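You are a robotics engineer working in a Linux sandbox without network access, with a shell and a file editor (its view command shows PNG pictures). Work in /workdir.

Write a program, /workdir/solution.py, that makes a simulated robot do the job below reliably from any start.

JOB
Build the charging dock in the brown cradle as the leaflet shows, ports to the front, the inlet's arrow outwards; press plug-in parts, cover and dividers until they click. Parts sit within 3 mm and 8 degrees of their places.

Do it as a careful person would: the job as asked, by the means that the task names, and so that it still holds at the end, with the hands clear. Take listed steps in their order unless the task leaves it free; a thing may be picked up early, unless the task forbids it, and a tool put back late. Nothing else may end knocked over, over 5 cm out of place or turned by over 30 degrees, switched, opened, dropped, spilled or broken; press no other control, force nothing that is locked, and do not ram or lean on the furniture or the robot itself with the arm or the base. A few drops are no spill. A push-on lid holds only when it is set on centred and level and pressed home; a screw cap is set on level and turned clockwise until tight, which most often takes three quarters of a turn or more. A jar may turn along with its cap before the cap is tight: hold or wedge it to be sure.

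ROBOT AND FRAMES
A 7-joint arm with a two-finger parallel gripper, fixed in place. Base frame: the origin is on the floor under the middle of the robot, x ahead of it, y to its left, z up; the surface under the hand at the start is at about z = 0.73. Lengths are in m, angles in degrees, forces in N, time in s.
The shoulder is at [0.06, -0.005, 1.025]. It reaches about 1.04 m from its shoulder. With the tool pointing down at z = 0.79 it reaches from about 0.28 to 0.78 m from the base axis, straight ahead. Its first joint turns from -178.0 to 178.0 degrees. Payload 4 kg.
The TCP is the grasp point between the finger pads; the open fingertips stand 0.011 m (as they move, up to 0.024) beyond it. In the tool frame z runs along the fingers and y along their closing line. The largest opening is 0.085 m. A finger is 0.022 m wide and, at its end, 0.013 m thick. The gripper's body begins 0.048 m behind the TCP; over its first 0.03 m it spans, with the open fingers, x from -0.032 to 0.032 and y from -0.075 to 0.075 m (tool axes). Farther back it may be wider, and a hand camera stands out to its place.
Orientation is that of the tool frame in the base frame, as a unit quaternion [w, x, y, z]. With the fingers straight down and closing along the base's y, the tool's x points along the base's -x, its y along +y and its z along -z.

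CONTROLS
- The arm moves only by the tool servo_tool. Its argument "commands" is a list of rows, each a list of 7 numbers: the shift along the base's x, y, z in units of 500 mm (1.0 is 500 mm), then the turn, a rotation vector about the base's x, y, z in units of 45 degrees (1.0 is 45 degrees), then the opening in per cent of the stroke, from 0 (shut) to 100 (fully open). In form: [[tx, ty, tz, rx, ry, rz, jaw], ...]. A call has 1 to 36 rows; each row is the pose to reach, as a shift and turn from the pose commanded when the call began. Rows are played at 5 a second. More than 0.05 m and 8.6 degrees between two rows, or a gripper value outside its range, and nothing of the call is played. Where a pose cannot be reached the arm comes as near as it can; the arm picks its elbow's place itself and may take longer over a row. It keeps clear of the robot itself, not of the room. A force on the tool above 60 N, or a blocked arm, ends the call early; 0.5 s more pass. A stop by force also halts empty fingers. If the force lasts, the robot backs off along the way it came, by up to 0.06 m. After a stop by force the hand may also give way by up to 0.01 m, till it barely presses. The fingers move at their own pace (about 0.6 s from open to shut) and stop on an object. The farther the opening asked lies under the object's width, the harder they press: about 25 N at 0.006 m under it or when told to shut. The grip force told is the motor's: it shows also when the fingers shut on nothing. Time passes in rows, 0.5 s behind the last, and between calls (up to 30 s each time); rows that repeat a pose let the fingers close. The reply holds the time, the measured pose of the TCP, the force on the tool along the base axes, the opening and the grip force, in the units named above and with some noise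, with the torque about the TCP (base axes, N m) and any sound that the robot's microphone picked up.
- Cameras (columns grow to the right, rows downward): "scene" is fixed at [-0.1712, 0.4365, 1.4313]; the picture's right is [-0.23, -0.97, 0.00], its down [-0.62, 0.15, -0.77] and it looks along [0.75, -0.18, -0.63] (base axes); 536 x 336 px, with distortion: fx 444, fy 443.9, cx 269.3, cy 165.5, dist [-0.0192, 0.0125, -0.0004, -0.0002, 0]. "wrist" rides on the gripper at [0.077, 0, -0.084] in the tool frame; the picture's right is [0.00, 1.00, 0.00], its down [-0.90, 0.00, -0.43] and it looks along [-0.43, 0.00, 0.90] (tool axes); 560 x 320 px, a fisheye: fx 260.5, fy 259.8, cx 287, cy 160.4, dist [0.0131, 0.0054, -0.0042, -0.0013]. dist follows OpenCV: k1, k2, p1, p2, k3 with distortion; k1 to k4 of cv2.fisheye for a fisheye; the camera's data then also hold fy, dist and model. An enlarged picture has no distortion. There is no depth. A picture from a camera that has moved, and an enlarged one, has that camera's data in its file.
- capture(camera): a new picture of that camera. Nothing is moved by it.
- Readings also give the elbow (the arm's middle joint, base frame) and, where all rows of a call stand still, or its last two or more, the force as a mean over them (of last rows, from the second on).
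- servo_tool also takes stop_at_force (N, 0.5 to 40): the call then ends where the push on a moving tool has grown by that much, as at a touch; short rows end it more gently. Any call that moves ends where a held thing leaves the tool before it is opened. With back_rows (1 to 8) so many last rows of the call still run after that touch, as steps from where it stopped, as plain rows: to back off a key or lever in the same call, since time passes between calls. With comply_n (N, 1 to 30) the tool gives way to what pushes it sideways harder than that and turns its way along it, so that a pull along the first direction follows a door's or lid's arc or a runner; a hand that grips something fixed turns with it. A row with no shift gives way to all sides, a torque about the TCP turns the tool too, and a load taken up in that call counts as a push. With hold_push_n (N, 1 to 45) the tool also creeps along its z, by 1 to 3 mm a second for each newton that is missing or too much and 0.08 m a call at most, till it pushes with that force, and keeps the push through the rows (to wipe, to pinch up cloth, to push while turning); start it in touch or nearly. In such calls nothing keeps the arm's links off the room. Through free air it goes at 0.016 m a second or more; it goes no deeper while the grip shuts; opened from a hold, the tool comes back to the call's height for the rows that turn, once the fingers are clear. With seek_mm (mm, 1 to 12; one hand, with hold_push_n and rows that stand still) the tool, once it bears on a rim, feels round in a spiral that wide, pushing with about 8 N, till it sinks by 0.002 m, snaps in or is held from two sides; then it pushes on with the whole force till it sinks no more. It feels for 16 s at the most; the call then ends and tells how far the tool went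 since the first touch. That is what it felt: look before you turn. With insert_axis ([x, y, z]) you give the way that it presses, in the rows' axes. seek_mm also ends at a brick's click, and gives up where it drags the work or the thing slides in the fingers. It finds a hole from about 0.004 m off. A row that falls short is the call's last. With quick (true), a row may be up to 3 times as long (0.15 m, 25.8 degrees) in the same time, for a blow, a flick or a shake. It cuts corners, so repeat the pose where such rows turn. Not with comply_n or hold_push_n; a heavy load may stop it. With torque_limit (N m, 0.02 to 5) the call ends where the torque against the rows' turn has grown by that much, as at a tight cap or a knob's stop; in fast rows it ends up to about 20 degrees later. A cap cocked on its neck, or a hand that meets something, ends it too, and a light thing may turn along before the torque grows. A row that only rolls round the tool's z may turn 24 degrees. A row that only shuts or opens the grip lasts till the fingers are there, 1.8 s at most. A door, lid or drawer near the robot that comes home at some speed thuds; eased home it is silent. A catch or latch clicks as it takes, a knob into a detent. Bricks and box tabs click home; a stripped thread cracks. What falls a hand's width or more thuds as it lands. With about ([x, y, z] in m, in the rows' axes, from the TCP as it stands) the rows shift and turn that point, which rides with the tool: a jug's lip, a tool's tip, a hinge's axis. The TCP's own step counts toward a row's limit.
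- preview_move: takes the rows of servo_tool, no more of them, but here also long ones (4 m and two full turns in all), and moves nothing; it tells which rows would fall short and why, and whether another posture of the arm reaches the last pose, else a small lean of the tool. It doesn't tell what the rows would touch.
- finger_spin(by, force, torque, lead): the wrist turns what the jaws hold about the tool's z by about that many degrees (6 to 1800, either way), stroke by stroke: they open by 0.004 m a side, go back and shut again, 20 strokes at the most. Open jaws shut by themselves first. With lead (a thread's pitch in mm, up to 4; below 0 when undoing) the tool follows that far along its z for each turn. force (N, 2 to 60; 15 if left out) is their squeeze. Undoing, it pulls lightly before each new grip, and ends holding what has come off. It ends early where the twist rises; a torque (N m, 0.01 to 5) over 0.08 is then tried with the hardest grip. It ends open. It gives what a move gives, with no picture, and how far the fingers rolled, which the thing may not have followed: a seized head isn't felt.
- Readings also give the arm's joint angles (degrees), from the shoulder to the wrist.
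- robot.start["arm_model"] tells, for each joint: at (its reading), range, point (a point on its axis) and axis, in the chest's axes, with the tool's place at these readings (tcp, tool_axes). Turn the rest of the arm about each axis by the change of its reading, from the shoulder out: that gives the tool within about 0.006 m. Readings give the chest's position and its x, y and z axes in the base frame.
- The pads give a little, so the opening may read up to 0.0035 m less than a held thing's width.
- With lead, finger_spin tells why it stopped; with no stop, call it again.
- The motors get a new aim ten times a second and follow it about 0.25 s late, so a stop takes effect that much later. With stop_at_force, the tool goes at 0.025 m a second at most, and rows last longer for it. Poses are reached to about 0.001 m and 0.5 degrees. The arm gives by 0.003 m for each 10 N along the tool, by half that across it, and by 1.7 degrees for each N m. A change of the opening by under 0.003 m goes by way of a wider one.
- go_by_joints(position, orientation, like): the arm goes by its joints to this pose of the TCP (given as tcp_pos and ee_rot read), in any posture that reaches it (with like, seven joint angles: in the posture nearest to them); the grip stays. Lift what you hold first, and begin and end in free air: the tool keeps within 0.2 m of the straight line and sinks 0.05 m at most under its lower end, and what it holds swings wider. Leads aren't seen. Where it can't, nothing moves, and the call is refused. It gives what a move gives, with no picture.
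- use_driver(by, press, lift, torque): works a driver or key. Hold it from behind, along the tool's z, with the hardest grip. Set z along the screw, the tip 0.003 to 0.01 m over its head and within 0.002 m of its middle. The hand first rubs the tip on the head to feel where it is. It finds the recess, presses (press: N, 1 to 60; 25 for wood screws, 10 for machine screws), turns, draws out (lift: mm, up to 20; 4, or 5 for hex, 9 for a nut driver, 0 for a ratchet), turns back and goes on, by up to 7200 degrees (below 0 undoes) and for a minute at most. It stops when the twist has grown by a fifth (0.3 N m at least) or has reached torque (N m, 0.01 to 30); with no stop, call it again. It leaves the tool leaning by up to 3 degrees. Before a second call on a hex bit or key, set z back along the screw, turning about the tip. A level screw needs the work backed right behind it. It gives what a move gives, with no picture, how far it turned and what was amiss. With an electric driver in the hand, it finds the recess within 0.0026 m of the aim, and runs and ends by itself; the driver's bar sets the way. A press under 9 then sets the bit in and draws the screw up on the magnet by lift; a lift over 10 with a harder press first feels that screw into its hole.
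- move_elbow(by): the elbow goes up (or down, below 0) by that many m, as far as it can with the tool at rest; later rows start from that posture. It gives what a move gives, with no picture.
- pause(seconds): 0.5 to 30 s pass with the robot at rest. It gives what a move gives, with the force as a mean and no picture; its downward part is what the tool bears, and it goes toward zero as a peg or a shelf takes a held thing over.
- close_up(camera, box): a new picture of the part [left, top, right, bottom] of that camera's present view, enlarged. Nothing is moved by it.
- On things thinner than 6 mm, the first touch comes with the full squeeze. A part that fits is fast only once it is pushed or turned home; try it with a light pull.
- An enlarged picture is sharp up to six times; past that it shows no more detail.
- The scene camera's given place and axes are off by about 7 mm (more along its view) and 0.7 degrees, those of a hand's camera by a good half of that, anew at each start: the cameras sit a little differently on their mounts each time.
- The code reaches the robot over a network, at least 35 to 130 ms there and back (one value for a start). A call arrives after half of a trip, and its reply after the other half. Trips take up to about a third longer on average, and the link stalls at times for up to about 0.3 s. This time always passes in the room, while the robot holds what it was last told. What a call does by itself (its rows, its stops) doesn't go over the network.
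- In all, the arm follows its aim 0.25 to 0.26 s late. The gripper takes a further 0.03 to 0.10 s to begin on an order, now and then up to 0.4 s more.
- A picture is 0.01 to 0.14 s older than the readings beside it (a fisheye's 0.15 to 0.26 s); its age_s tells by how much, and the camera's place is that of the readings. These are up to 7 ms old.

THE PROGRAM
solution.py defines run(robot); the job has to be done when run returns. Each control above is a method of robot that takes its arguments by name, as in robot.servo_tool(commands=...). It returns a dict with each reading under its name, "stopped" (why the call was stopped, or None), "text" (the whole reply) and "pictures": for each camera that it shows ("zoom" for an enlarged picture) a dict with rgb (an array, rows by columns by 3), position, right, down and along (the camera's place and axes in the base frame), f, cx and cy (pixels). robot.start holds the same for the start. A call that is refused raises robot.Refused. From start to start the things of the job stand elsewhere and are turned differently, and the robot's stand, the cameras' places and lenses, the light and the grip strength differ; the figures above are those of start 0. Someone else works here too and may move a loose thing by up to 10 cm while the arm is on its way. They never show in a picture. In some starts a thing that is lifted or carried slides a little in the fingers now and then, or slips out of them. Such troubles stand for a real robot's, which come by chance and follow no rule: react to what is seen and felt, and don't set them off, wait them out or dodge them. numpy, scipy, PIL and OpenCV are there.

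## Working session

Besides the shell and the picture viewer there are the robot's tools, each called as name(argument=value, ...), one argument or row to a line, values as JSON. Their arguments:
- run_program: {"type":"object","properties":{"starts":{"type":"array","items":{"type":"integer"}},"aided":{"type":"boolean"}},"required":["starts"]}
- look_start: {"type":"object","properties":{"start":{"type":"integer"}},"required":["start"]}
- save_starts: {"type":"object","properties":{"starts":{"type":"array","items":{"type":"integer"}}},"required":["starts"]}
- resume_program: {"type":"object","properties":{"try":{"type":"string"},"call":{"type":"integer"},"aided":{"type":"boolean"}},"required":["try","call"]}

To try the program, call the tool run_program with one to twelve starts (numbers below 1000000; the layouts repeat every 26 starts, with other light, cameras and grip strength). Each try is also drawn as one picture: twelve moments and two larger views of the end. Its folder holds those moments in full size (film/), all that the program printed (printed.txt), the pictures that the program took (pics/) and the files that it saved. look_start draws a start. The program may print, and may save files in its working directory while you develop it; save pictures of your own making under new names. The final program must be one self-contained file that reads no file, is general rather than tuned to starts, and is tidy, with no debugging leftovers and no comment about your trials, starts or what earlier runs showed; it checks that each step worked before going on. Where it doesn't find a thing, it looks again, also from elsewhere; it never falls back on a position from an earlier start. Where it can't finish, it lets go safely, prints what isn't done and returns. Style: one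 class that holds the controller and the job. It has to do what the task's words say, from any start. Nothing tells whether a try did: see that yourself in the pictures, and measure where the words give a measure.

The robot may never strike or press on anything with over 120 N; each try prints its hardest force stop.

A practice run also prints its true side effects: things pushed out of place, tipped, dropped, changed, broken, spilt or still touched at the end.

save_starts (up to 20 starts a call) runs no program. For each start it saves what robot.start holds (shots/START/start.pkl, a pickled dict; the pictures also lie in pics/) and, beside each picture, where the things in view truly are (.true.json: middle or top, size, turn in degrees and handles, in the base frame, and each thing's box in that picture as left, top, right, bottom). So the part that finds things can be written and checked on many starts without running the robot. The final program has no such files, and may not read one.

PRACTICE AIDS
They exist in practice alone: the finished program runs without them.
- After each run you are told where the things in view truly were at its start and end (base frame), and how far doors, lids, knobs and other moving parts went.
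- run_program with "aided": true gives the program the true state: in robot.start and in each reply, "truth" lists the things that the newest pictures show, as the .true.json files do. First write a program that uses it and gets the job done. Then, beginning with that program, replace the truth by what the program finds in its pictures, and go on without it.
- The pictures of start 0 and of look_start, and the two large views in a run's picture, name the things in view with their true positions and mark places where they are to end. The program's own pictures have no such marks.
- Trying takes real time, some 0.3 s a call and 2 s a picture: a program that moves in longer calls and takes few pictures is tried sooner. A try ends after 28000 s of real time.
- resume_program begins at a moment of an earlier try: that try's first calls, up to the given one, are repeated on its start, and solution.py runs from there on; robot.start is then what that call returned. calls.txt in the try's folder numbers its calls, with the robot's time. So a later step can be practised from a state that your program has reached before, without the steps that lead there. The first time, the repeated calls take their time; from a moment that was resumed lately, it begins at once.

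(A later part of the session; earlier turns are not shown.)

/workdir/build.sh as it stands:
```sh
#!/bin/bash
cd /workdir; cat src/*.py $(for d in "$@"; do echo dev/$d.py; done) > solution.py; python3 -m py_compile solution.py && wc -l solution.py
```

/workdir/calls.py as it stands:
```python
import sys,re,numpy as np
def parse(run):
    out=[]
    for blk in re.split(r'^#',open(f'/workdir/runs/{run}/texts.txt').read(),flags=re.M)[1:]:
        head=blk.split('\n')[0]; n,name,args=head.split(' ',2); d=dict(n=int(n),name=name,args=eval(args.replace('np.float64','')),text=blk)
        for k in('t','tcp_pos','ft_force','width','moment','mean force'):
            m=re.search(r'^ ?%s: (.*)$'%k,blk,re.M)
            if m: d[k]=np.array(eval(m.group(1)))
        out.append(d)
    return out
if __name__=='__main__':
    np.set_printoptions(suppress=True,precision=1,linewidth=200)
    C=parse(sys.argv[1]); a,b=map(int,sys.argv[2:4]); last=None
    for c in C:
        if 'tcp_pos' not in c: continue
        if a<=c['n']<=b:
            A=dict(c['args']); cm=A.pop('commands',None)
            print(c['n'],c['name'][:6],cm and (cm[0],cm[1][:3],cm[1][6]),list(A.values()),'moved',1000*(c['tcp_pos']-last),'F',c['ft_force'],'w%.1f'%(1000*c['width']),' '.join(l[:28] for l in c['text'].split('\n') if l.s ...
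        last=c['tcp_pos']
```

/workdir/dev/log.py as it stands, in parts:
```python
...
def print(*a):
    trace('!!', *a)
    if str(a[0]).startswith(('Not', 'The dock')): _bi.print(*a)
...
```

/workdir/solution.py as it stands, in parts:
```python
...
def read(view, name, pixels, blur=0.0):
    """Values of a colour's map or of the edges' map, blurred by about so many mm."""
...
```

```bash
cd /workdir; ./build.sh log drop; cat > undefined.py <<'EOF'
"""Names that are used but never defined, and defined but never used."""
import ast,builtins,re,sys
src=open('/workdir/solution.py').read(); t=ast.parse(src)
defined=set(dir(builtins)); used=set(); attrs=set(); top=set()
for n in ast.walk(t):
    if isinstance(n,(ast.FunctionDef,ast.ClassDef)): defined.add(n.name); top.add(n.name)
    elif isinstance(n,ast.arg): defined.add(n.arg)
    elif isinstance(n,ast.alias): defined.add((n.asname or n.name).split('.')[0])
    elif isinstance(n,ast.ExceptHandler) and n.name: defined.add(n.name)
    elif isinstance(n,ast.Name): (used if isinstance(n.ctx,ast.Load) else defined).add(n.id); top|={n.id} if not isinstance(n.ctx,ast.Load) else set()
    elif isinstance(n,ast.Attribute): attrs.add(n.attr)
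print('undefined',used-defined); print('unused',top-used-attrs)
cls=[n for n in t.body if isinstance(n,ast.ClassDef) and n.name=='DockBuilder'][0]
have={n.name for n in cls.body if isinstance(n,ast.FunctionDef)}|{n.attr for n in ast.walk(cls) if isinstance(n,ast.Attribute) and isinstance(n.ctx,ast.Store)}
print('self?',{n.attr for n in ast.walk(cls) if isinstance(n,ast.Attribute) and getattr(n.value,'id','')=='self'}-have)
EOF
python3 undefined.py
```

```text
2032 solution.py
undefined {'STATE'}
unused {'yaw_of', '__init__', 'run', '_', '__getattr__'}
self? set()
```

run_program(
  starts=[1,14,15,16,17,18,19,4,9,10],
  aided=true,
)

```text
start 1: the program ran to its end; ended at 1570 s after 766 calls; force stops 0; side effects: none; picture: runs/024_start1/film.png
truly, at the start (base frame, m): dock case middle [0.794, 0.038, 0.738], turned -139.0 degrees; main board middle [0.438, -0.313, 0.739], turned -44.0 degrees; mains inlet middle [0.802, 0.19, 0.743], turned 105.0 degrees; insulating wall middle [0.706, 0.092, 0.751], turned -135.0 degrees; small fan middle [0.517, 0.066, 0.745], turned 130.0 degrees; fuse carrier middle [0.761, 0.166, 0.742], turned -167.0 degrees; heat sink middle [0.73, 0.224, 0.743], turned 13.0 degrees; heat sink middle [0.462, -0.004, 0.743], turned -14.0 degrees; blue port module middle [0.745, 0.118, 0.752], turned 42.0 degrees; orange port module middle [0.654, -0.115, 0.751], turned 75.0 degrees; blue port module middle [0.93, -0.049, 0.738], turned 111.0 degrees; blue port module middle [0.786, 0.138, 0.743], turned -79.0 degrees; orange port module middle [0.66, 0.216, 0.743], turned -15.0 degrees; dock cover middle [0.367, -0.197, 0.748], turned -135.0 degrees; teal divider middle [0.639, 0.026, 0.765], turned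 -135.0 degrees; teal divider middle [0.606, -0.008, 0.765], turned -135.0 degrees
truly, at the end (base frame, m): dock case middle [0.633, -0.124, 0.746], turned -135.0 degrees; main board middle [0.629, -0.128, 0.754], turned -135.0 degrees; mains inlet middle [0.69, -0.068, 0.755], turned -135.0 degrees; insulating wall middle [0.68, -0.078, 0.758], turned -135.0 degrees; small fan middle [0.574, -0.184, 0.757], turned 45.0 degrees; fuse carrier middle [0.675, -0.101, 0.761], turned -135.0 degrees; heat sink middle [0.657, -0.118, 0.761], turned 45.0 degrees; heat sink middle [0.62, -0.155, 0.761], turned 45.0 degrees; blue port module middle [0.618, -0.116, 0.761], turned -135.0 degrees; orange port module middle [0.636, -0.098, 0.761], turned -135.0 degrees; blue port module middle [0.93, -0.049, 0.738], turned 111.0 degrees; blue port module middle [0.653, -0.081, 0.761], turned -135.0 degrees; orange port module middle [0.66, 0.216, 0.743], turned -15.0 degrees; dock cover middle [0.367, -0.197, 0.748], turned -135.0 degrees; teal divider middle [0.639, 0.026, 0.765], turned -135.0 degrees; teal divider middle [0.606, -0.008, 0.765], turned -135.0 degrees
Not fitted: blue, orange, cover, divider, divider, divider, divider

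start 14: the program ran to its end; ended at 1979 s after 994 calls; force stops 0; side effects: none; picture: runs/024_start14/film.png
truly, at the start (base frame, m): dock case middle [0.394, 0.517, 0.738], turned -44.0 degrees; main board middle [0.677, 0.178, 0.739], turned 158.0 degrees; mains inlet middle [0.223, 0.526, 0.743], turned 33.0 degrees; insulating wall middle [0.332, 0.423, 0.751], turned -45.0 degrees; small fan middle [0.279, 0.526, 0.745], turned 126.0 degrees; fuse carrier middle [0.283, 0.321, 0.735], turned -43.0 degrees; heat sink middle [0.183, 0.428, 0.743], turned 48.0 degrees; heat sink middle [0.514, 0.381, 0.751], turned 126.0 degrees; blue port module middle [0.512, 0.129, 0.737], turned 68.0 degrees; blue port module middle [0.423, 0.183, 0.737], turned 19.0 degrees; blue port module middle [0.359, 0.461, 0.739], turned -48.0 degrees; orange port module middle [0.678, -0.003, 0.743], turned -119.0 degrees; dock cover middle [0.612, 0.111, 0.748], turned -45.0 degrees; teal divider middle [0.399, 0.356, 0.765], turned -45.0 degrees; teal divider middle [0.432, 0.323, 0.765], turned -45.0 degrees; teal divider middle [0.465, 0.29, 0.765], turned -45.0 degrees
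truly, at the end (base frame, m): dock case middle [0.548, 0.35, 0.746], turned -45.0 degrees; dock cover middle [0.548, 0.35, 0.767], turned -45.0 degrees; teal divider middle [0.532, 0.365, 0.807], turned -45.0 degrees; teal divider middle [0.563, 0.334, 0.807], turned -45.0 degrees; teal divider middle [0.501, 0.397, 0.807], turned -45.0 degrees; teal divider middle [0.594, 0.303, 0.807], turned -45.0 degrees; dock leaflet middle [0.66, 0.462, 0.863], turned -45.0 degrees; beige kit tray middle [0.382, 0.339, 0.737], turned -45.0 degrees; wide usb plug middle [0.787, 0.078, 0.735], turned -45.0 degrees; orange charger middle [0.865, 0.126, 0.74], turned -45.0 degrees; white lead middle [0.746, 0.007, 0.733]
The dock is built.

start 15: the program ran to its end; ended at 1689 s after 878 calls; force stops 0; side effects: none; picture: runs/024_start15/film.png
truly, at the start (base frame, m): dock case middle [0.521, 0.394, 0.738], turned -43.0 degrees; main board middle [0.817, 0.037, 0.739], turned 139.0 degrees; mains inlet middle [0.365, 0.306, 0.743], turned 86.0 degrees; insulating wall middle [0.491, 0.275, 0.751], turned -45.0 degrees; small fan middle [0.641, 0.271, 0.753], turned -83.0 degrees; fuse carrier middle [0.403, 0.219, 0.742], turned 130.0 degrees; heat sink middle [0.603, 0.003, 0.743], turned 84.0 degrees; heat sink middle [0.708, 0.196, 0.751], turned -56.0 degrees; blue port module middle [0.698, -0.07, 0.737], turned -107.0 degrees; orange port module middle [0.485, 0.118, 0.743], turned -4.0 degrees; blue port module middle [0.57, 0.058, 0.737], turned 64.0 degrees; blue port module middle [0.38, 0.371, 0.737], turned -161.0 degrees; orange port module middle [0.66, 0.028, 0.743], turned 103.0 degrees; dock cover middle [0.778, -0.052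, 0.748], turned -46.0 degrees; teal divider middle [0.557, 0.209, 0.765], turned -45.0 degrees; teal divider middle [0.59, 0.175, 0.765], turned -45.0 degrees
truly, at the end (base frame, m): dock case middle [0.689, 0.209, 0.746], turned -45.0 degrees; dock cover middle [0.689, 0.209, 0.767], turned -45.0 degrees; teal divider middle [0.735, 0.162, 0.807], turned -45.0 degrees; teal divider middle [0.673, 0.224, 0.807], turned -45.0 degrees; teal divider middle [0.704, 0.193, 0.807], turned -45.0 degrees; teal divider middle [0.642, 0.255, 0.807], turned -45.0 degrees; dock leaflet middle [0.819, 0.307, 0.863], turned -44.0 degrees; beige kit tray middle [0.54, 0.192, 0.737], turned -45.0 degrees; wide usb plug middle [0.928, -0.063, 0.735], turned -45.0 degrees; orange charger middle [1.006, -0.015, 0.74], turned -45.0 degrees; white lead middle [0.887, -0.135, 0.733]
The dock is built.

start 16: the program ran to its end; ended at 2578 s after 1281 calls; force stops 0; side effects: none; picture: runs/024_start16/film.png
truly, at the start (base frame, m): dock case middle [0.516, 0.363, 0.738], turned 141.0 degrees; main board middle [0.89, 0.057, 0.739], turned 44.0 degrees; mains inlet middle [0.552, 0.444, 0.743], turned 92.0 degrees; insulating wall middle [0.474, 0.281, 0.751], turned -45.0 degrees; small fan middle [0.382, 0.391, 0.745], turned -69.0 degrees; fuse carrier middle [0.406, 0.198, 0.742], turned 120.0 degrees; heat sink middle [0.405, 0.358, 0.743], turned -163.0 degrees; heat sink middle [0.54, 0.049, 0.743], turned 40.0 degrees; blue port module middle [0.669, 0.248, 0.746], turned -163.0 degrees; orange port module middle [0.446, 0.168, 0.743], turned 5.0 degrees; blue port module middle [0.761, 0.057, 0.738], turned 173.0 degrees; blue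 port module middle [0.35, 0.318, 0.737], turned -162.0 degrees; orange port module middle [0.595, 0.016, 0.743], turned 125.0 degrees; dock cover middle [0.726, -0.047, 0.748], turned 146.0 degrees; teal divider middle [0.54, 0.215, 0.765], turned -45.0 degrees; teal divider middle [0.574, 0.182, 0.765], turned -45.0 degrees
truly, at the end (base frame, m): dock case middle [0.69, 0.209, 0.746], turned -45.0 degrees; dock cover middle [0.69, 0.209, 0.767], turned -45.0 degrees; teal divider middle [0.643, 0.256, 0.807], turned -45.0 degrees; teal divider middle [0.674, 0.225, 0.807], turned -45.0 degrees; teal divider middle [0.705, 0.194, 0.807], turned -45.0 degrees; teal divider middle [0.736, 0.162, 0.807], turned -45.0 degrees; dock leaflet middle [0.799, 0.324, 0.863], turned -46.0 degrees; beige kit tray middle [0.524, 0.198, 0.737], turned -44.0 degrees; wide usb plug middle [0.928, -0.063, 0.735], turned -45.0 degrees; orange charger middle [1.006, -0.015, 0.74], turned -45.0 degrees; white lead middle [0.887, -0.135, 0.733]
The dock is built.

start 17: the program ran to its end; ended at 1565 s after 867 calls; force stops 0; side effects: dock port on the floor; picture: runs/024_start17/film.png
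truly, at the start (base frame, m): dock case middle [0.692, 0.245, 0.738], turned -84.0 degrees; main board middle [0.698, -0.195, 0.739], turned -102.0 degrees; mains inlet middle [0.81, 0.289, 0.743], turned 23.0 degrees; insulating wall middle [0.588, 0.204, 0.751], turned -89.0 degrees; small fan middle [0.612, -0.119, 0.745], turned -122.0 degrees; fuse carrier middle [0.492, 0.332, 0.742], turned -47.0 degrees; heat sink middle [0.482, 0.143, 0.743], turned 111.0 degrees; heat sink middle [0.587, 0.328, 0.743], turned 105.0 degrees; blue port module middle [0.467, 0.252, 0.738], turned -103.0 degrees; orange port module middle [0.467, 0.011, 0.743], turned 148.0 degrees; blue port module middle [0.484, -0.145, 0.737], turned 167.0 degrees; blue port module middle [0.542, 0.324, 0.737], turned 103.0 degrees; orange port module middle [0.631, -0.163, 0.743], turned 173.0 degrees; dock cover middle [0.538, -0.19, 0.748], turned -91.0 degrees; teal divider middle [0.59, 0.11, 0.765], turned -89.0 degrees; teal divider middle [0.591, 0.063, 0.765], turned -89.0 degrees
truly, at the end (base frame, m): dock case middle [0.686, 0.01, 0.746], turned -90.0 degrees; main board middle [0.686, 0.004, 0.754], turned -90.0 degrees; mains inlet middle [0.686, 0.089, 0.755], turned -90.0 degrees; insulating wall middle [0.686, 0.075, 0.758], turned -90.0 degrees; small fan middle [0.686, -0.075, 0.757], turned -90.0 degrees; fuse carrier middle [0.699, 0.055, 0.761], turned -88.0 degrees; heat sink middle [0.699, 0.03, 0.761], turned 91.0 degrees; heat sink middle [0.699, -0.022, 0.761], turned 90.0 degrees; blue port module middle [0.67, 0.004, 0.761], turned -90.0 degrees; orange port module middle [0.467, 0.011, 0.743], turned 148.0 degrees; blue port module middle [-0.292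, 0.273, 0.008], turned 36.0 degrees; blue port module middle [0.67, 0.054, 0.761], turned -91.0 degrees; orange port module middle [0.671, 0.03, 0.767], turned 90.0 degrees; dock cover middle [0.538, -0.19, 0.748], turned -91.0 degrees; teal divider middle [0.59, 0.11, 0.765], turned -89.0 degrees; teal divider middle [0.591, 0.063, 0.765], turned -89.0 degrees
Not fitted: blue, orange, cover, divider, divider, divider, divider

start 18: the program ran to its end; ended at 1425 s after 798 calls; force stops 0; side effects: none; picture: runs/024_start18/film.png
truly, at the start (base frame, m): dock case middle [0.151, 0.631, 0.738], turned 4.0 degrees; main board middle [0.682, 0.521, 0.739], turned -104.0 degrees; mains inlet middle [0.051, 0.564, 0.743], turned 163.0 degrees; insulating wall middle [0.171, 0.541, 0.751], turned -1.0 degrees; small fan middle [0.269, 0.637, 0.745], turned -170.0 degrees; fuse carrier middle [0.376, 0.428, 0.742], turned -83.0 degrees; heat sink middle [0.356, 0.638, 0.751], turned 95.0 degrees; heat sink middle [0.238, 0.413, 0.743], turned 121.0 degrees; blue port module middle [0.447, 0.422, 0.737], turned 9.0 degrees; orange port module middle [0.626, 0.65, 0.743], turned 167.0 degrees; blue port module middle [0.066, 0.485, 0.737], turned 98.0 degrees; blue port module middle [0.188, 0.416, 0.737], turned -55.0 degrees; orange port module middle [0.39, 0.624, 0.751], turned -161.0 degrees; dock cover middle [0.546, 0.497, 0.748], turned 115.0 degrees; teal divider middle [0.265, 0.538, 0.765], turned -1.0 degrees; teal divider middle [0.312, 0.537, 0.765], turned -1.0 degrees
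truly, at the end (base frame, m): dock case middle [0.39, 0.635, 0.746], turned 0.0 degrees; dock cover middle [0.39, 0.635, 0.767], turned 0.0 degrees; teal divider middle [0.412, 0.635, 0.807], turned 0.0 degrees; teal divider middle [0.456, 0.635, 0.807], turned 0.0 degrees; teal divider middle [0.368, 0.635, 0.807], turned 0.0 degrees; teal divider middle [0.324, 0.635, 0.807], turned 0.0 degrees; dock leaflet middle [0.39, 0.794, 0.863], turned 0.0 degrees; beige kit tray middle [0.265, 0.514, 0.737], turned -1.0 degrees; wide usb plug middle [0.751, 0.612, 0.735], turned 0.0 degrees; orange charger middle [0.772, 0.701, 0.74], turned 0.0 degrees
The dock is built.

start 19: the program ran to its end; ended at 1538 s after 805 calls; force stops 0; side effects: none; picture: runs/024_start19/film.png
truly, at the start (base frame, m): dock case middle [0.456, 0.517, 0.738], turned -47.0 degrees; main board middle [0.84, 0.179, 0.739], turned -150.0 degrees; mains inlet middle [0.314, 0.493, 0.743], turned -154.0 degrees; insulating wall middle [0.403, 0.423, 0.751], turned -45.0 degrees; small fan middle [0.463, 0.194, 0.745], turned 11.0 degrees; fuse carrier middle [0.253, 0.424, 0.742], turned -153.0 degrees; heat sink middle [0.277, 0.457, 0.743], turned -18.0 degrees; heat sink middle [0.456, 0.597, 0.743], turned -35.0 degrees; blue port module middle [0.685, 0.227, 0.738], turned -171.0 degrees; orange port module middle [0.411, 0.241, 0.743], turned -55.0 degrees; blue port module middle [0.595, 0.288, 0.738], turned 45.0 degrees; blue port module middle [0.611, 0.222, 0.738], turned 46.0 degrees; orange port module middle [0.622, 0.356, 0.745], turned -59.0 degrees; dock cover middle [0.682, 0.069, 0.748], turned 101.0 degrees; teal divider middle [0.47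, 0.356, 0.765], turned -45.0 degrees; teal divider middle [0.503, 0.323, 0.765], turned -45.0 degrees
truly, at the end (base frame, m): dock case middle [0.618, 0.349, 0.746], turned -45.0 degrees; dock cover middle [0.618, 0.349, 0.767], turned -45.0 degrees; teal divider middle [0.634, 0.334, 0.807], turned -45.0 degrees; teal divider middle [0.665, 0.303, 0.807], turned -45.0 degrees; teal divider middle [0.603, 0.365, 0.807], turned -46.0 degrees; teal divider middle [0.572, 0.396, 0.807], turned -45.0 degrees; dock leaflet middle [0.731, 0.462, 0.863], turned -45.0 degrees; beige kit tray middle [0.453, 0.339, 0.737], turned -45.0 degrees; wide usb plug middle [0.857, 0.078, 0.735], turned -45.0 degrees; orange charger middle [0.936, 0.126, 0.74], turned -45.0 degrees; white lead middle [0.816, 0.007, 0.733]
The dock is built.

start 4: the program ran to its end; ended at 1495 s after 675 calls; force stops 0; side effects: none; picture: runs/024_start4/film.png
truly, at the start (base frame, m): dock case middle [0.374, 0.588, 0.738], turned -49.0 degrees; main board middle [0.78, 0.258, 0.739], turned 72.0 degrees; mains inlet middle [0.442, 0.681, 0.743], turned -129.0 degrees; insulating wall middle [0.332, 0.493, 0.751], turned -45.0 degrees; small fan middle [0.3, 0.385, 0.745], turned -136.0 degrees; fuse carrier middle [0.247, 0.435, 0.742], turned -38.0 degrees; heat sink middle [0.19, 0.477, 0.743], turned 78.0 degrees; heat sink middle [0.226, 0.561, 0.743], turned -97.0 degrees; blue port module middle [0.587, 0.391, 0.746], turned 127.0 degrees; orange port module middle [0.35, 0.346, 0.743], turned -103.0 degrees; blue port module middle [0.496, 0.446, 0.751], turned 26.0 degrees; blue port module middle [0.478, 0.239, 0.739], turned -121.0 degrees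; orange port module middle [0.503, 0.181, 0.743], turned -115.0 degrees; dock cover middle [0.628, 0.193, 0.748], turned 161.0 degrees; teal divider middle [0.399, 0.427, 0.765], turned -45.0 degrees; teal divider middle [0.432, 0.394, 0.765], turned -45.0 degrees
truly, at the end (base frame, m): dock case middle [0.549, 0.421, 0.746], turned -45.0 degrees; mains inlet middle [0.442, 0.681, 0.743], turned -129.0 degrees; small fan middle [0.3, 0.385, 0.745], turned -136.0 degrees; fuse carrier middle [0.247, 0.435, 0.742], turned -38.0 degrees; heat sink middle [0.19, 0.477, 0.743], turned 78.0 degrees; heat sink middle [0.226, 0.561, 0.743], turned -97.0 degrees; blue port module middle [0.59, 0.103, 0.738], turned 90.0 degrees; orange port module middle [0.35, 0.346, 0.743], turned -103.0 degrees; blue port module middle [0.43, 0.313, 0.751], turned -45.0 degrees; blue port module middle [0.476, 0.24, 0.738], turned -129.0 degrees; orange port module middle [0.503, 0.181, 0.743], turned -115.0 degrees; dock cover middle [0.549, 0.421, 0.767], turned -45.0 degrees; teal divider middle [0.394, 0.43, 0.765], turned -45.0 degrees; teal divider middle [0.426, 0.449, 0.755], turned 36.0 degrees; teal divider middle [0.51, 0.468, 0.813], turned -46.0 degrees; teal divider middle [0.509, 0.377, 0.768], turned -45.0 degrees
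Not fitted: divider, divider, divider, divider

start 9: the program ran to its end; ended at 2701 s after 1059 calls; force stops 0; side effects: none; picture: runs/024_start9/film.png
truly, at the start (base frame, m): dock case middle [0.448, 0.518, 0.738], turned -46.0 degrees; main board middle [0.815, 0.107, 0.739], turned -136.0 degrees; mains inlet middle [0.383, 0.442, 0.753], turned -45.0 degrees; insulating wall middle [0.416, 0.409, 0.751], turned -45.0 degrees; small fan middle [0.6, 0.355, 0.753], turned 9.0 degrees; fuse carrier middle [0.49, 0.563, 0.742], turned -87.0 degrees; heat sink middle [0.421, 0.247, 0.743], turned -16.0 degrees; heat sink middle [0.34, 0.507, 0.743], turned -58.0 degrees; blue port module middle [0.689, 0.213, 0.737], turned -87.0 degrees; orange port module middle [0.641, 0.329, 0.751], turned -142.0 degrees; blue port module middle [0.67, 0.295, 0.745], turned -77.0 degrees; blue port module middle [0.259, 0.451, 0.737], turned -81.0 degrees; orange port module middle [0.756, 0.19, 0.743], turned -167.0 degrees; dock cover middle [0.684, 0.066, 0.748], turned -53.0 degrees; teal divider middle [0.483, 0.343, 0.765], turned -45.0 degrees; teal divider middle [0.517, 0.31, 0.765], turned -45.0 degrees
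truly, at the end (base frame, m): dock case middle [0.62, 0.35, 0.746], turned -45.0 degrees; mains inlet middle [0.383, 0.442, 0.753], turned -44.0 degrees; small fan middle [0.562, 0.118, 0.745], turned 0.0 degrees; fuse carrier middle [0.49, 0.563, 0.742], turned -87.0 degrees; heat sink middle [0.307, 0.47, 0.743], turned 90.0 degrees; heat sink middle [0.34, 0.507, 0.743], turned -58.0 degrees; blue port module middle [0.689, 0.213, 0.737], turned -87.0 degrees; orange port module middle [0.34, 0.402, 0.751], turned -45.0 degrees; blue port module middle [0.463, 0.641, 0.738], turned -45.0 degrees; blue port module middle [0.259, 0.451, 0.737], turned -81.0 degrees; orange port module middle [0.756, 0.19, 0.743], turned -167.0 degrees; dock cover middle [0.62, 0.35, 0.767], turned -45.0 degrees; teal divider middle [0.55, 0.278, 0.765], turned -44.0 degrees; teal divider middle [0.62, 0.358, 0.788], turned -36.0 degrees; teal divider middle [0.573, 0.397, 0.807], turned -45.0 degrees; teal divider middle [0.585, 0.245, 0.765], turned -44.0 degrees
Not fitted: divider, divider, divider

start 10: the program ran to its end; ended at 1977 s after 904 calls; force stops 0; side effects: none; picture: runs/024_start10/film.png
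truly, at the start (base frame, m): dock case middle [0.38, 0.59, 0.738], turned -44.0 degrees; main board middle [0.694, 0.247, 0.739], turned -103.0 degrees; mains inlet middle [0.468, 0.695, 0.743], turned 173.0 degrees; insulating wall middle [0.332, 0.493, 0.751], turned -45.0 degrees; small fan middle [0.442, 0.216, 0.745], turned -141.0 degrees; fuse carrier middle [0.248, 0.565, 0.742], turned 43.0 degrees; heat sink middle [0.353, 0.303, 0.743], turned -155.0 degrees; heat sink middle [0.317, 0.348, 0.743], turned -96.0 degrees; blue port module middle [0.58, 0.396, 0.745], turned -132.0 degrees; orange port module middle [0.56, 0.416, 0.745], turned -151.0 degrees; blue port module middle [0.186, 0.498, 0.738], turned -16.0 degrees; blue port module middle [0.278, 0.413, 0.738], turned 129.0 degrees; orange port module middle [0.548, 0.34, 0.738], turned -145.0 degrees; dock cover middle [0.593, 0.164, 0.748], turned -36.0 degrees; teal divider middle [0.399, 0.427, 0.765], turned -45.0 degrees; teal divider middle [0.432, 0.394, 0.765], turned -45.0 degrees
truly, at the end (base frame, m): dock case middle [0.548, 0.421, 0.746], turned -45.0 degrees; main board middle [0.552, 0.418, 0.754], turned -45.0 degrees; mains inlet middle [0.468, 0.695, 0.743], turned 173.0 degrees; insulating wall middle [0.502, 0.468, 0.758], turned -45.0 degrees; small fan middle [0.442, 0.216, 0.745], turned -141.0 degrees; fuse carrier middle [0.248, 0.565, 0.742], turned 43.0 degrees; heat sink middle [0.353, 0.303, 0.743], turned -155.0 degrees; heat sink middle [0.317, 0.348, 0.743], turned -96.0 degrees; blue port module middle [0.35, 0.397, 0.751], turned 135.0 degrees; orange port module middle [0.263, 0.483, 0.751], turned 136.0 degrees; blue port module middle [0.186,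 0.498, 0.738], turned -16.0 degrees; blue port module middle [0.278, 0.413, 0.738], turned 129.0 degrees; dock cover middle [0.518, 0.379, 0.775], turned -43.0 degrees; teal divider middle [0.403, 0.423, 0.765], turned -44.0 degrees; teal divider middle [0.548, 0.23, 0.757], turned -87.0 degrees; teal divider middle [0.591, 0.103, 0.732], turned -145.0 degrees
Not fitted: cover, divider, divider, divider, divider
```

```bash
cd /workdir; for s in 1 17; do echo "#### $s"; grep -n "" runs/024_start$s/trace.txt | tail -75 | cut -c1-170; done
```

```text
#### 1
160:1200 after sink (0.6 0.5 0.0 | -0.0 0.0 0.1) 0.81 0.86 lead 0.00 view 111
161:1200 === step 7 fuse call 567 real 2298
162:1210 inspect fuse 0.82 lead -0.00
163:1210 plan fuse > board  cost 3.3 w 11.0 margins [3. 6.] tilts 1 0
164:1223 hover fuse verdict 0.84 change (0.4 -0.3 0.0 | -1.0 -0.4 -0.8) view 114
165:1228 gripped fuse width 11.2 for 11.0 off (-1.2 -0.4 -0.6 | -0.2 -0.2 0.2)
166:1237 refit board (-0.2 -0.3 0.0 | 0.0 0.0 -0.1) 0.78
167:1237 slide [-0.4  0.5 -0.6] tilt 1 view 115
168:1240   #591 servo stop4 at [0.3 0.1 3.6] F 1 w 10.9 touch 
169:1242   #592 servo stop10 at [ 0.8 -0.2  1. ] F 1 w 10.9 touch snap 
170:1244 put fuse (-0.5 0.8 1.0 | 0.1 0.0 0.3)
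171:1249 after fuse (-0.8 1.1 -0.0 | -0.0 -0.0 0.5) 0.82 0.80 lead -0.00 view 116
172:1249 === step 8 blue call 597 real 2393
173:1263 inspect blue 0.93 lead 0.25
174:1263 plan blue > board  cost 4.2 w 14.0 margins [6. 3.] tilts 11 0
175:1275 hover blue verdict 0.91 change (0.2 0.4 0.1 | 0.5 -0.0 0.4) view 119
176:1280 gripped blue width 13.9 for 14.0 off (0.0 -0.1 -0.3 | 0.0 0.2 0.1)
177:1288 refit board (-0.2 0.3 -0.0 | 0.0 0.0 0.1) 0.79
178:1288 slide [ 0.7  0.1 -0.2] tilt 1 view 120
179:1291   #622 servo stop4 at [-0.4 -0.2  4.4] F 1 w 13.9 touch 
180:1292   #623 servo stop10 at [0.2 0.  1.4] F 0 w 13.9 touch snap 
181:1295 put blue (-0.2 0.1 1.4 | -0.1 0.1 0.1)
182:1300 after blue (-0.7 0.0 -0.0 | -0.0 -0.0 0.3) 0.83 0.63 lead 0.00 view 121
183:1300 === step 9 orange call 628 real 2492
184:1311 inspect orange 0.93 lead 0.19
185:1311 plan orange > board  cost 4.2 w 14.0 margins [6. 3.] tilts 2 0
186:1322 hover orange verdict 0.90 change (-0.3 0.3 -0.1 | 1.1 0.2 0.2) view 124
187:1327 gripped orange width 13.8 for 14.0 off (0.0 -0.1 -0.4 | -0.2 0.2 -0.1)
188:1343 refit board (-0.4 -0.3 -0.0 | 0.0 -0.0 0.1) 0.85
189:1343 slide [-0.1 -0.1  0.1] tilt 1 view 125
190:1346   #654 servo stop4 at [0.4 0.2 5.1] F 0 w 13.8 touch 
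191:1348   #655 servo stop10 at [ 0.  -0.2  3.8] F 1 w 13.8 touch 
192:1350   #656 servo stop16 at [ 0.1 -0.  -0.1] F 15 w 13.8  snap 
193:1353 put orange (-0.1 0.2 -0.1 | 0.1 -0.2 -0.3)
194:1359 after orange (0.2 0.2 0.0 | -0.0 0.0 -0.3) 0.80 0.85 lead -0.00 view 126
195:1359 === step 10 blue call 662 real 2618
196:1379 inspect blue 0.87 lead 0.22
197:1379 plan blue > board  cost 4.9 w 14.0 margins [6. 3.] tilts 20 15
198:1398 hover blue verdict 0.88 change (0.3 0.4 -0.0 | 0.9 -0.2 -0.0) view 129
199:1404 gripped blue width 14.0 for 14.0 off (0.0 0.5 0.3 | 0.0 -0.2 -0.2)
200:1422 refit board (0.6 0.4 0.0 | 0.0 0.0 -0.4) 0.74
201:1422 slide [ 0.3 -0.   0.7] tilt 1 view 130
202:1425   #688 servo stop4 at [0.5 1.  5. ] F 1 w 14.0 touch 
203:1426   #689 servo stop10 at [-0.5  0.2  1.8] F 2 w 14.0 touch snap 
204:1428 put blue (0.1 -0.7 1.7 | -0.2 0.3 -0.1)
205:1433 after blue (-0.3 -0.6 -0.0 | -0.0 -0.0 0.3) 0.81 0.81 lead -0.00 view 131
206:1433 === step 11 blue call 694 real 2740
207:1445 inspect blue 0.86 lead 0.17
208:1445 !! Trouble: there is no way to grip the blue
209:1445 === step 11 blue call 702 real 2764
210:1461 inspect blue 0.86 lead 0.17
211:1461 !! Trouble: there is no way to grip the blue
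212:1461 === step 11 blue call 710 real 2785
213:1477 inspect blue 0.87 lead 0.17
214:1477 !! Trouble: there is no way to grip the blue
215:1477 === step 11 blue call 719 real 2805
216:1491 inspect blue 0.86 lead 0.17
217:1491 !! Trouble: there is no way to grip the blue
218:1491 === step 11 blue call 726 real 2825
219:1505 inspect blue 0.86 lead 0.17
220:1505 !! Trouble: there is no way to grip the blue
221:1505 === step 11 blue call 733 real 2845
222:1519 inspect blue 0.82 lead 0.17
223:1519 !! Trouble: there is no way to grip the blue
224:1519 === step 11 blue call 741 real 2862
225:1530 inspect blue 0.86 lead 0.18
226:1530 !! Trouble: there is no way to grip the blue
227:1530 === step 11 blue call 748 real 2880
228:1544 inspect blue 0.86 lead 0.17
229:1544 !! Trouble: there is no way to grip the blue
230:1544 === step 11 blue call 756 real 2899
231:1558 inspect blue 0.86 lead 0.17
232:1558 !! Trouble: there is no way to grip the blue
233:1570 !! Not fitted: blue, orange, cover, divider, divider, divider, divider
234:1570 end real 2927 cpu 439 MB 270
#### 17
146: 788 gripped orange width 13.9 for 14.0 off (0.7 -0.1 -0.6 | -0.2 0.2 -0.1)
147: 800 refit board (-0.3 0.6 -0.0 | 0.0 0.0 0.4) 0.85
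148: 800 slide [ 1.9 -0.2 -5.8] tilt 178 SLID view 77
149: 803   #425 servo stop4 at [ 1.2 -0.  -0.1] F 1 w 13.9 touch 
150: 806   #426 servo stop10 at [ 1.2  0.3 -0.2] F 2 w 13.9 touch 
151: 813   #430 servo at [ 3.   0.7 -1.3] F 12 w 13.9  pop 
152: 814   #431 servo hold16 seek4 at [ 0.8 -1.3 -1.3] F 10 w 13.9  
153: 835 refit board (-0.7 0.5 -0.0 | 0.0 0.0 0.0) 0.67
154: 835 slide [ 2.2  0.3 -6. ] tilt 178 SLID view 78
155: 838   #437 servo stop4 at [-0.5  0.8 -0.9] F 1 w 13.9 touch snap 
156: 840 put orange (-0.9 -0.5 -0.9 | -0.0 0.1 -0.0)
157: 845 after orange (-0.6 0.5 0.0 | -0.0 0.0 0.1) 0.79 0.79 lead 0.00 view 79
158: 845 === step 10 blue call 442 real 1753
159: 858 inspect blue 0.92 lead 0.24
160: 858 plan blue > tray  cost 13.5 w 18.0 margins [6. 6.] tilts 75 15
161: 884 hover blue verdict 0.92 change (0.1 -0.1 0.5 | -0.7 0.0 0.0) view 82
162: 890 gripped blue width 18.0 for 18.0 off (0.1 0.4 0.1 | 0.1 -0.1 0.0)
163: 914 refit tray (-0.2 -0.5 0.0 | -0.0 0.0 -0.1) 0.86
164: 914 slide [ 0.4 -0.1 -0.1] tilt 0 view 83
165: 918   #472 servo stop3 at [0.1 0.5 0.1] F 1 w 18.0 touch 
166: 920 put blue (-0.4 0.3 0.1 | 0.2 -0.2 -0.2)
167: 936 inspect blue 0.78 lead 0.10
168: 936 plan blue > board  cost 2.3 w 14.0 margins [6. 6.] tilts 1 0
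169: 945 hover blue verdict 0.91 change (0.5 0.1 -0.2 | -1.0 0.9 1.2) view 86
170: 951 gripped blue width 14.1 for 14.0 off (-0.5 0.5 0.2 | 0.0 0.2 0.1)
171: 959 refit board (0.5 -0.6 -0.0 | 0.0 -0.0 -0.0) 0.76
172: 959 slide [-0.4 -0.1 -0.1] tilt 1 view 87
173: 962   #499 servo stop4 at [-0.5 -0.2  4. ] F 1 w 14.1 touch 
174: 964   #500 servo stop10 at [ 0.6  0.1 -0.5] F 1 w 14.1 touch snap 
175: 967 put blue (-0.2 0.7 -0.5 | 0.1 0.1 -0.3)
176: 972 after blue (1.1 0.4 0.0 | -0.0 0.0 0.7) 0.85 0.61 lead 0.00 view 88
177: 972 === step 11 blue call 505 real 1938
178: 987 inspect blue 0.85 lead 0.23
179: 987 plan blue > None  cost 21.8 w 20.0 margins [6. 6.] tilts 13 0
180:1012 hover blue verdict 0.91 change (0.2 -0.1 -0.0 | 0.4 0.3 -0.1) view 91
181:1018 gripped blue width 20.4 for 20.0 off (0.4 0.8 0.5 | 0.1 -0.1 0.2)
182:1028   #528 servo stop3 at [ 0.3 -0.3 -0.4] F 1 w 20.4 touch 
183:1030 put blue (0.0 -0.5 -0.2 | -0.3 0.3 0.2)
184:1042 inspect blue 0.89 lead 0.28
185:1042 plan blue > tray  cost 14.7 w 18.0 margins [6. 6.] tilts 61 30
186:1067 hover blue verdict 0.91 change (-0.1 -0.1 0.3 | -0.3 -0.5 -0.0) view 94
187:1072 gripped blue width 18.3 for 18.0 off (0.3 -0.0 0.1 | -0.2 -0.0 0.3)
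188:1081   #552 go_by at False F 1 w 0.2  thud, thud, thud 
189:1085   #553 go_by at False F 1 w 0.2 the held thing left the tool; the commanded pose is now the measured o 
190:1087 !! Trouble: the arm was stopped on its way: the held thing left the tool; the commanded pose is now the measured one
191:1087 === step 11 blue call 554 real 2133
192:1088 !! The blue has slipped out.
193:1104 inspect blue 0.00
194:1104 !! The blue is not where it was; looking round.
195:1122 tray 0.96 (0.4 -0.1 0.0 | 0.0 0.0 -0.1)
196:1170 tray 0.95 (0.1 0.3 -0.1 | 0.1 -0.0 0.1)
197:1170 !! Trouble: the blue was not found
198:1170 === step 11 blue call 606 real 2287
199:1223 tray 0.95 (-0.1 -0.2 -0.0 | -0.0 0.0 0.0)
200:1223 !! Trouble: the blue was not found
201:1223 === step 11 blue call 643 real 2393
202:1278 tray 0.95 (0.1 0.0 -0.0 | -0.0 -0.0 -0.0)
203:1278 !! Trouble: the blue was not found
204:1278 === step 11 blue call 680 real 2503
205:1334 tray 0.95 (-0.1 0.1 0.1 | 0.0 -0.0 0.0)
206:1334 !! Trouble: the blue was not found
207:1334 === step 11 blue call 717 real 2599
208:1389 tray 0.95 (-0.1 0.0 -0.2 | 0.0 -0.0 -0.0)
209:1389 !! Trouble: the blue was not found
210:1389 === step 11 blue call 754 real 2688
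211:1448 tray 0.96 (0.1 -0.1 0.1 | -0.0 0.0 -0.1)
212:1448 !! Trouble: the blue was not found
213:1448 === step 11 blue call 791 real 2763
214:1505 tray 0.96 (0.0 -0.0 0.0 | 0.0 -0.0 0.0)
215:1505 !! Trouble: the blue was not found
216:1505 === step 11 blue call 828 real 2832
217:1560 tray 0.96 (-0.1 0.0 0.1 | -0.0 0.0 0.0)
218:1560 !! Trouble: the blue was not found
219:1565 !! Not fitted: blue, orange, cover, divider, divider, divider, divider
220:1565 end real 2905 cpu 322 MB 268
```

```bash
cd /workdir; sed -n 1,22p runs/024_start17/trace.txt | cut -c1-170; sed -n 122,146p runs/024_start17/trace.txt | cut -c1-170; python3 calls.py 024_start17 424 437 | cut -c1-330; python3 calls.py 024_start17 549 554 | cut -c1-330; cat show2.py; B=024 python3 show2.py 4 0.6 17:74,75,76,77,78,79,88,94
```

```text
  60 calibrated (0.8 3.7 3.7 | 0.0 -0.1 -0.2) 0.86
  60 calibrated (0.8 3.7 3.7 | 0.0 -0.1 -0.2) 0.86
  60 tray 0.89 (-0.0 -0.0 0.1 | -0.0 -0.0 -0.0)
  60 found cover 0.92 [ 538. -191.  748.]
  60 found case 0.89 [692. 245. 738.]
  60 found board 0.82 [ 698. -195.  739.]
  60 found blue 0.88 [ 484. -145.  737.]
  60 found blue 0.86 [468. 252. 737.]
  60 found blue 0.83 [542. 324. 737.]
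  60 found orange 0.90 [ 631. -163.  743.]
  60 found orange 0.88 [466.  11. 743.]
  60 found fuse 0.86 [492. 332. 743.]
  60 found inlet 0.89 [810. 289. 743.]
  60 found fan 0.93 [ 612. -119.  745.]
  60 found sink 0.90 [587. 328. 744.]
  60 found sink 0.78 [482. 143. 745.]
  60 found wall 0.95 [588. 204. 751.]
  60 found divider 0.89 [592. -31. 765.]
  60 found divider 0.89 [590. 110. 765.]
  60 found divider 0.85 [591.  63. 765.]
  60 found divider 0.81 [592.  16. 765.]
  60 === step 0 case call 40 real 629
 625 gripped blue width 14.7 for 14.0 off (-0.2 0.8 0.2 | -0.0 0.2 -0.0)
 640 refit board (-0.4 0.5 -0.0 | 0.0 0.0 -0.0) 0.82
 640 slide [ 0.6 -0.9 -0.1] tilt 4 SLID view 64
 643   #349 servo stop4 at [0.2 0.2 4.4] F 2 w 14.2 touch 
 645   #350 servo stop10 at [-0.   0.3 -0.9] F 1 w 14.2 touch snap 
 648 put blue (-0.1 -0.2 -0.9 | -0.2 -0.3 -0.3)
 653 after blue (-0.0 0.5 0.0 | 0.0 -0.0 -0.5) 0.87 0.88 lead -0.00 view 65
 653 === step 9 orange call 355 real 1447
 667 inspect orange 0.94 lead 0.08
 667 plan orange > board  cost 3.6 w 14.0 margins [6. 3.] tilts 1 0
 678 hover orange verdict 0.91 change (0.3 0.2 0.0 | 0.1 -0.4 0.0) view 68
 684 gripped orange width 14.1 for 14.0 off (-0.7 -0.2 0.2 | -0.2 0.2 -0.1)
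 694 !! The orange has slipped out.
 694 !! Trouble: the orange is no longer in the hand
 694 === step 9 orange call 375 real 1494
 695   #377 go_by at False F 0 w 0.1 the held thing left the tool; the commanded pose is now the measured o 
 698 !! Looking from elsewhere: the arm was stopped on its way: the held thing left the tool; the commanded pose is now the measured one
 705 inspect orange 0.72 lead 0.03
 723 inspect orange 0.86 lead 0.04
 738 inspect orange 0.82 lead -0.05
 760 inspect orange 0.87 lead 0.02
 770 inspect orange 0.82 lead 0.07
 770 plan orange > board  cost 7.1 w 14.0 margins [6.  1.7] tilts 23 15
 782 hover orange verdict 0.77 change (-0.2 0.3 -0.2 | -0.3 -0.2 0.4) view 76
 788 gripped orange width 13.9 for 14.0 off (0.7 -0.1 -0.6 | -0.2 0.2 -0.1)
424 servo_ (6, [0.0, 0.0, -24.0], 0.0) [4] moved [  1.1   0.2 -24.7] F [-0.2 -0.3 -0.4] w13.9 
425 servo_ (11, [0.0, 0.0, -14.4], 0.0) [4] moved [ 0.9  0.1 -9.1] F [-0.5 -0.4  0.9] w13.9 stopped in row 11: the force
426 servo_ (6, [0.0, 0.0, -7.4], 0.0) [10] moved [ 0.   0.3 -0.1] F [-0.8  0.8  1.9] w13.9 stopped in row 6: the force 
427 servo_ (7, [0.0, 0.0, -9.4], 0.0) [16] moved [-0.1  0.5 -0.5] F [-2.6 -0.1 13.1] w13.9 
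428 servo_ (2, [0.0, 0.0, 0.0], 0.0) [] moved [0.2 0.  0. ] F [-2.   0.7 13. ] w13.9 
429 servo_ (9, [0.0, 0.0, -11.7], 0.0) [24] moved [ 1.4  0.  -0.8] F [-6.8  0.7 29.4] w13.9 
430 servo_ (4, [0.0, 0.0, 10.9], 0.0) [] moved [ 0.3 -0.1  0.2] F [ 1.   0.7 12. ] w13.9 heard: pop
431 servo_ (3, [0.0, 0.0, 0.0], 0.0) [16, 4, [0, 0, -1]] moved [-2.2 -2.   0. ] F [-0.7  0.7  9.6] w13.9 
432 servo_ (9, [0.0, 0.0, 35.5], 0.0) [] moved [-1.3 -1.7 29.8] F [-1.1  0.1 -0.6] w13.9 
433 pause None [0.5] moved [ 0.   0.  -0.1] F [ 1.3  0.3 -0.8] w13.9 
435 servo_ (2, [1.0, 3.7, 0.0], 0.0) [] moved [ 0.6  3.7 -0.3] F [-0.5 -0.8  0.1] w13.9 
436 servo_ (5, [0.0, 0.0, -18.5], 0.0) [4] moved [ -0.5   1.1 -17.8] F [ 0.1 -0.4 -0.3] w13.9 
437 servo_ (11, [0.0, 0.0, -15.7], 0.0) [4] moved [  0.4  -0.3 -11.2] F [-0.1 -0.1 -0.5] w13.9 heard: snap stopped in row 10: the force
549 servo_ (4, [0.0, 0.0, 27.0], 0.0) [] moved [-0.5  0.4 26.7] F [ 0.9  0.1 -0.5] w18.3 
550 go_by_ None [[0.45592730932477926, 0.34522074102017886, 0.8399564235069513], [0.19056091367841102, 0.79894042863948, -0.3344204026268343, 0.46210791377157673], [69.1, 60.599999999999994, 0.4, 78.2, 52.8, 81.5, -142.7]] moved [ -5.  -18.9  39.6] F [-0.1  0.7 -0.8] w18.3 
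551 go_by_ None [[0.4707022942687292, 0.2550493982970062, 0.8128376152142941], [0.33885232237439133, 0.908964968025676, -0.241040149946292, 0.029350240841131494], [45.442182686934444, 61.70152676205165, 0.2, 61.7949505437214, 21.241443308198853, 90.77275878341212, -81.3268242147304]] moved [ 14.9 -90.4 -27. ] F [-0.2  0.3 -0.7] 
552 go_by_ None [[0.5302066390983421, 0.24661845466328258, 0.8509126483061855], [0.0027461662644624124, 0.9658410074308866, 0.009043436530449596, -0.2589629764878715], [21.7843653738689, 62.803053524103305, 0.0, 45.38990108744279, -10.317113383602294, 100.04551756682422, -19.95364842946079]] moved [59.4 -8.7 37.9] F [1.1 0.1 0.1
553 go_by_ None [[0.5469707053463375, 0.2533182970403301, 0.8107364974996721], [0.002746166264462337, 0.9658410074308866, 0.009043436530449664, -0.2589629764878713], [21.7843653738689, 68.8030535241033, -0.0, 39.38990108744279, -10.317113383602294, 100.04551756682422, -19.95364842946079]] moved [-0.1  0.1  0.2] F [-0.5  0.1  0.1
554 servo_ (3, [0.0, 0.0, 15.0], 0.0) [] moved [ 0.   0.1 14.5] F [ 0.3  0.6 -0.6] w0.2 
from lib import *
# usage: show2.py cols scale RUN:n,n,n RUN:n ...
ims=[]
for a in sys.argv[3:]:
    run,nums=a.split(':'); run=run if '_' in run else os.environ.get('B','023')+'_start'+run; d=load_log(run)
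    for n in map(int,nums.split(',')):
        v=d.views[n]; items=[(SHAPES[k],T) for k,T in v.log.get('items') or []]
        if not items: items=[(SHAPES[k],T) for k,T,s in v.log['things'] if T is not None and k!='leaflet' and np.linalg.norm(apply(T,SHAPES[k].middle)-v.log['point'])<25]
        if os.environ.get('PLAIN'): items=[]
        ims.append(cv2.resize(draw(v,items,run.split('start')[1]+':%d'%n),(512,512)))
mont(ims,'tmp/a.png',int(sys.argv[1]),float(sys.argv[2]))
```

View /workdir/tmp/a.png

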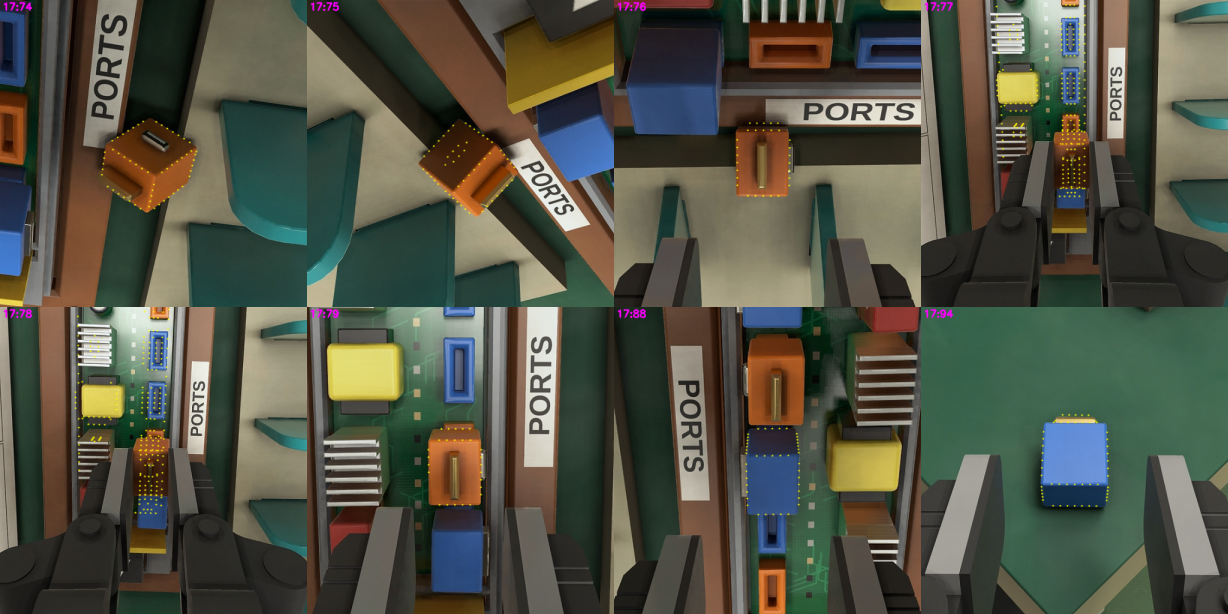

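```bash
cd /workdir; grep -c " pop" runs/02[234]_*/trace.txt | grep -v ":0"; for s in 14 15 16 18 19 1; do echo "#### $s"; grep "!!\|refused\|rough\|thud\|seek\|end real" runs/024_start$s/trace.txt | cut -c1-140 | head -40; done
```

```text
runs/024_start15/trace.txt:1
runs/024_start17/trace.txt:1
#### 14
 550 !! Trouble: the arm was stopped on its way: the held thing left the tool; the commanded pose is now the measured one
 551 !! The fuse has slipped out.
 566 !! The fuse is not where it was; looking round.
 817 !! Trouble: the arm was stopped on its way: the held thing left the tool; the commanded pose is now the measured one
 818 !! The blue has slipped out.
 831 !! The blue is not where it was; looking round.
1185 !! Trouble: the arm was stopped on its way: the held thing left the tool; the commanded pose is now the measured one
1186 !! The blue has slipped out.
1522 !! Trouble: the arm was stopped on its way: the held thing left the tool; the commanded pose is now the measured one
1523 !! The blue has slipped out.
1534 !! The blue is not where it was; looking round.
1729   #836 servo hold8 seek3 at [0.5 0.3 2.8] F 1 w 14.1 it sank and bears again, or is held from two sides; the commanded pose snap 
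1979 !! The dock is built.
1979 end real 3516 cpu 521 MB 216
#### 15
 176 !! Trouble: the sink has moved
 186 !! The sink is not where it was; looking round.
1268 !! The cover has slipped out.
1268 !! Trouble: the cover is no longer in the hand
1278 !! The cover is not where it was; looking round.
1668   #871 servo hold16 seek4 at [-1.   0.5 -2.2] F 2 w 5.1 it sank and bears again, or is held from two sides; the commanded pose snap 
1689 !! The dock is built.
1689 end real 3163 cpu 385 MB 228
#### 16
 125 !! Trouble: the blue has moved
 134 !! The blue is not where it was; looking round.
 262 !! Trouble: the arm was stopped on its way: the held thing left the tool; the commanded pose is now the measured one
 263 !! The case has slipped out.
 280 !! The case is not where it was; looking round.
 387 !! Trouble: the case was not found
 408 !! The case is not where it was; looking round.
 552 !! Trouble: the case was not found
 588 !! The case is not where it was; looking round.
 726 !! Trouble: the case was not found
 732 !! The case is not where it was; looking round.
 852 !! Trouble: the case was not found
 875 !! The case is not where it was; looking round.
1001 !! Trouble: the case was not found
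1046 !! The case is not where it was; looking round.
1189 plan wall > None rough cost 8.1 w 5.7 margins [6. 6.] tilts 0 0
1377 !! Trouble: the arm was stopped on its way: the held thing left the tool; the commanded pose is now the measured one
1378 !! The fan has slipped out.
1988   #951 go_by at False F 2 w 0.1 the held thing left the tool; the commanded pose is now the measured o thud 
1994 !! Trouble: the arm was stopped on its way: the held thing left the tool; the commanded pose is now the measured one
1995 !! The blue has slipped out.
2009 !! The blue is not where it was; looking round.
2114   #1007 servo hold8 seek3 at [ 0.5 -0.2  2.5] F 1 w 14.1 it sank and bears again, or is held from two sides; the commanded pose snap 
2578 !! The dock is built.
2578 end real 4474 cpu 607 MB 285
#### 18
 680 refused [ 20.4  38.1  -2.6 102.7 104.4 -58.4 -38.3] [ 53.  45.  -1.  78.  53.  23. -17.] [592. 552. 940.]
 802 refused [ 55.6  52.3  14.3  30.4 106.7 -32.6  34.4] [65. 49.  8. 38. 73. 16. 24.] [ 577.  774. 1312.]
 807 refused [69.2 49.7 22.9 38.3 51.3 12.5 34.9] [ 84.  42.   0.  54.   2. 113.   4.] [ 114.  440. 1030.]
1425 !! The dock is built.
1425 end real 2720 cpu 278 MB 270
#### 19
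 381 !! The inlet is not where it was; looking round.
1189 refused [ 30.4  36.5  -1.  102.8  51.6  45.   61.3] [  78.   66.    0.   58.   47.   99. -139.] [384. 434. 877.]
1538 !! The dock is built.
1538 end real 2961 cpu 371 MB 238
#### 1
 188 !! Trouble: the fingers did not close well on the case
 225 !! Trouble: the fingers did not close well on the case
 269 !! Trouble: the fingers did not close well on the case
 306 !! Trouble: the fingers did not close well on the case
 348 !! Trouble: the fingers did not close well on the case
 387 !! Trouble: the fingers did not close well on the case
 526 !! The fan is not where it was; looking round.
 727   #347 servo hold8 seek3 at [0.2 0.5 0. ] F 0 w 10.3 it sank and bears again, or is held from two sides; the commanded pose 
 938 !! The sink is not where it was; looking round.
1445 !! Trouble: there is no way to grip the blue
1461 !! Trouble: there is no way to grip the blue
1477 !! Trouble: there is no way to grip the blue
1491 !! Trouble: there is no way to grip the blue
1505 !! Trouble: there is no way to grip the blue
1519 !! Trouble: there is no way to grip the blue
1530 !! Trouble: there is no way to grip the blue
1544 !! Trouble: there is no way to grip the blue
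1558 !! Trouble: there is no way to grip the blue
1570 !! Not fitted: blue, orange, cover, divider, divider, divider, divider
1570 end real 2927 cpu 439 MB 270
```

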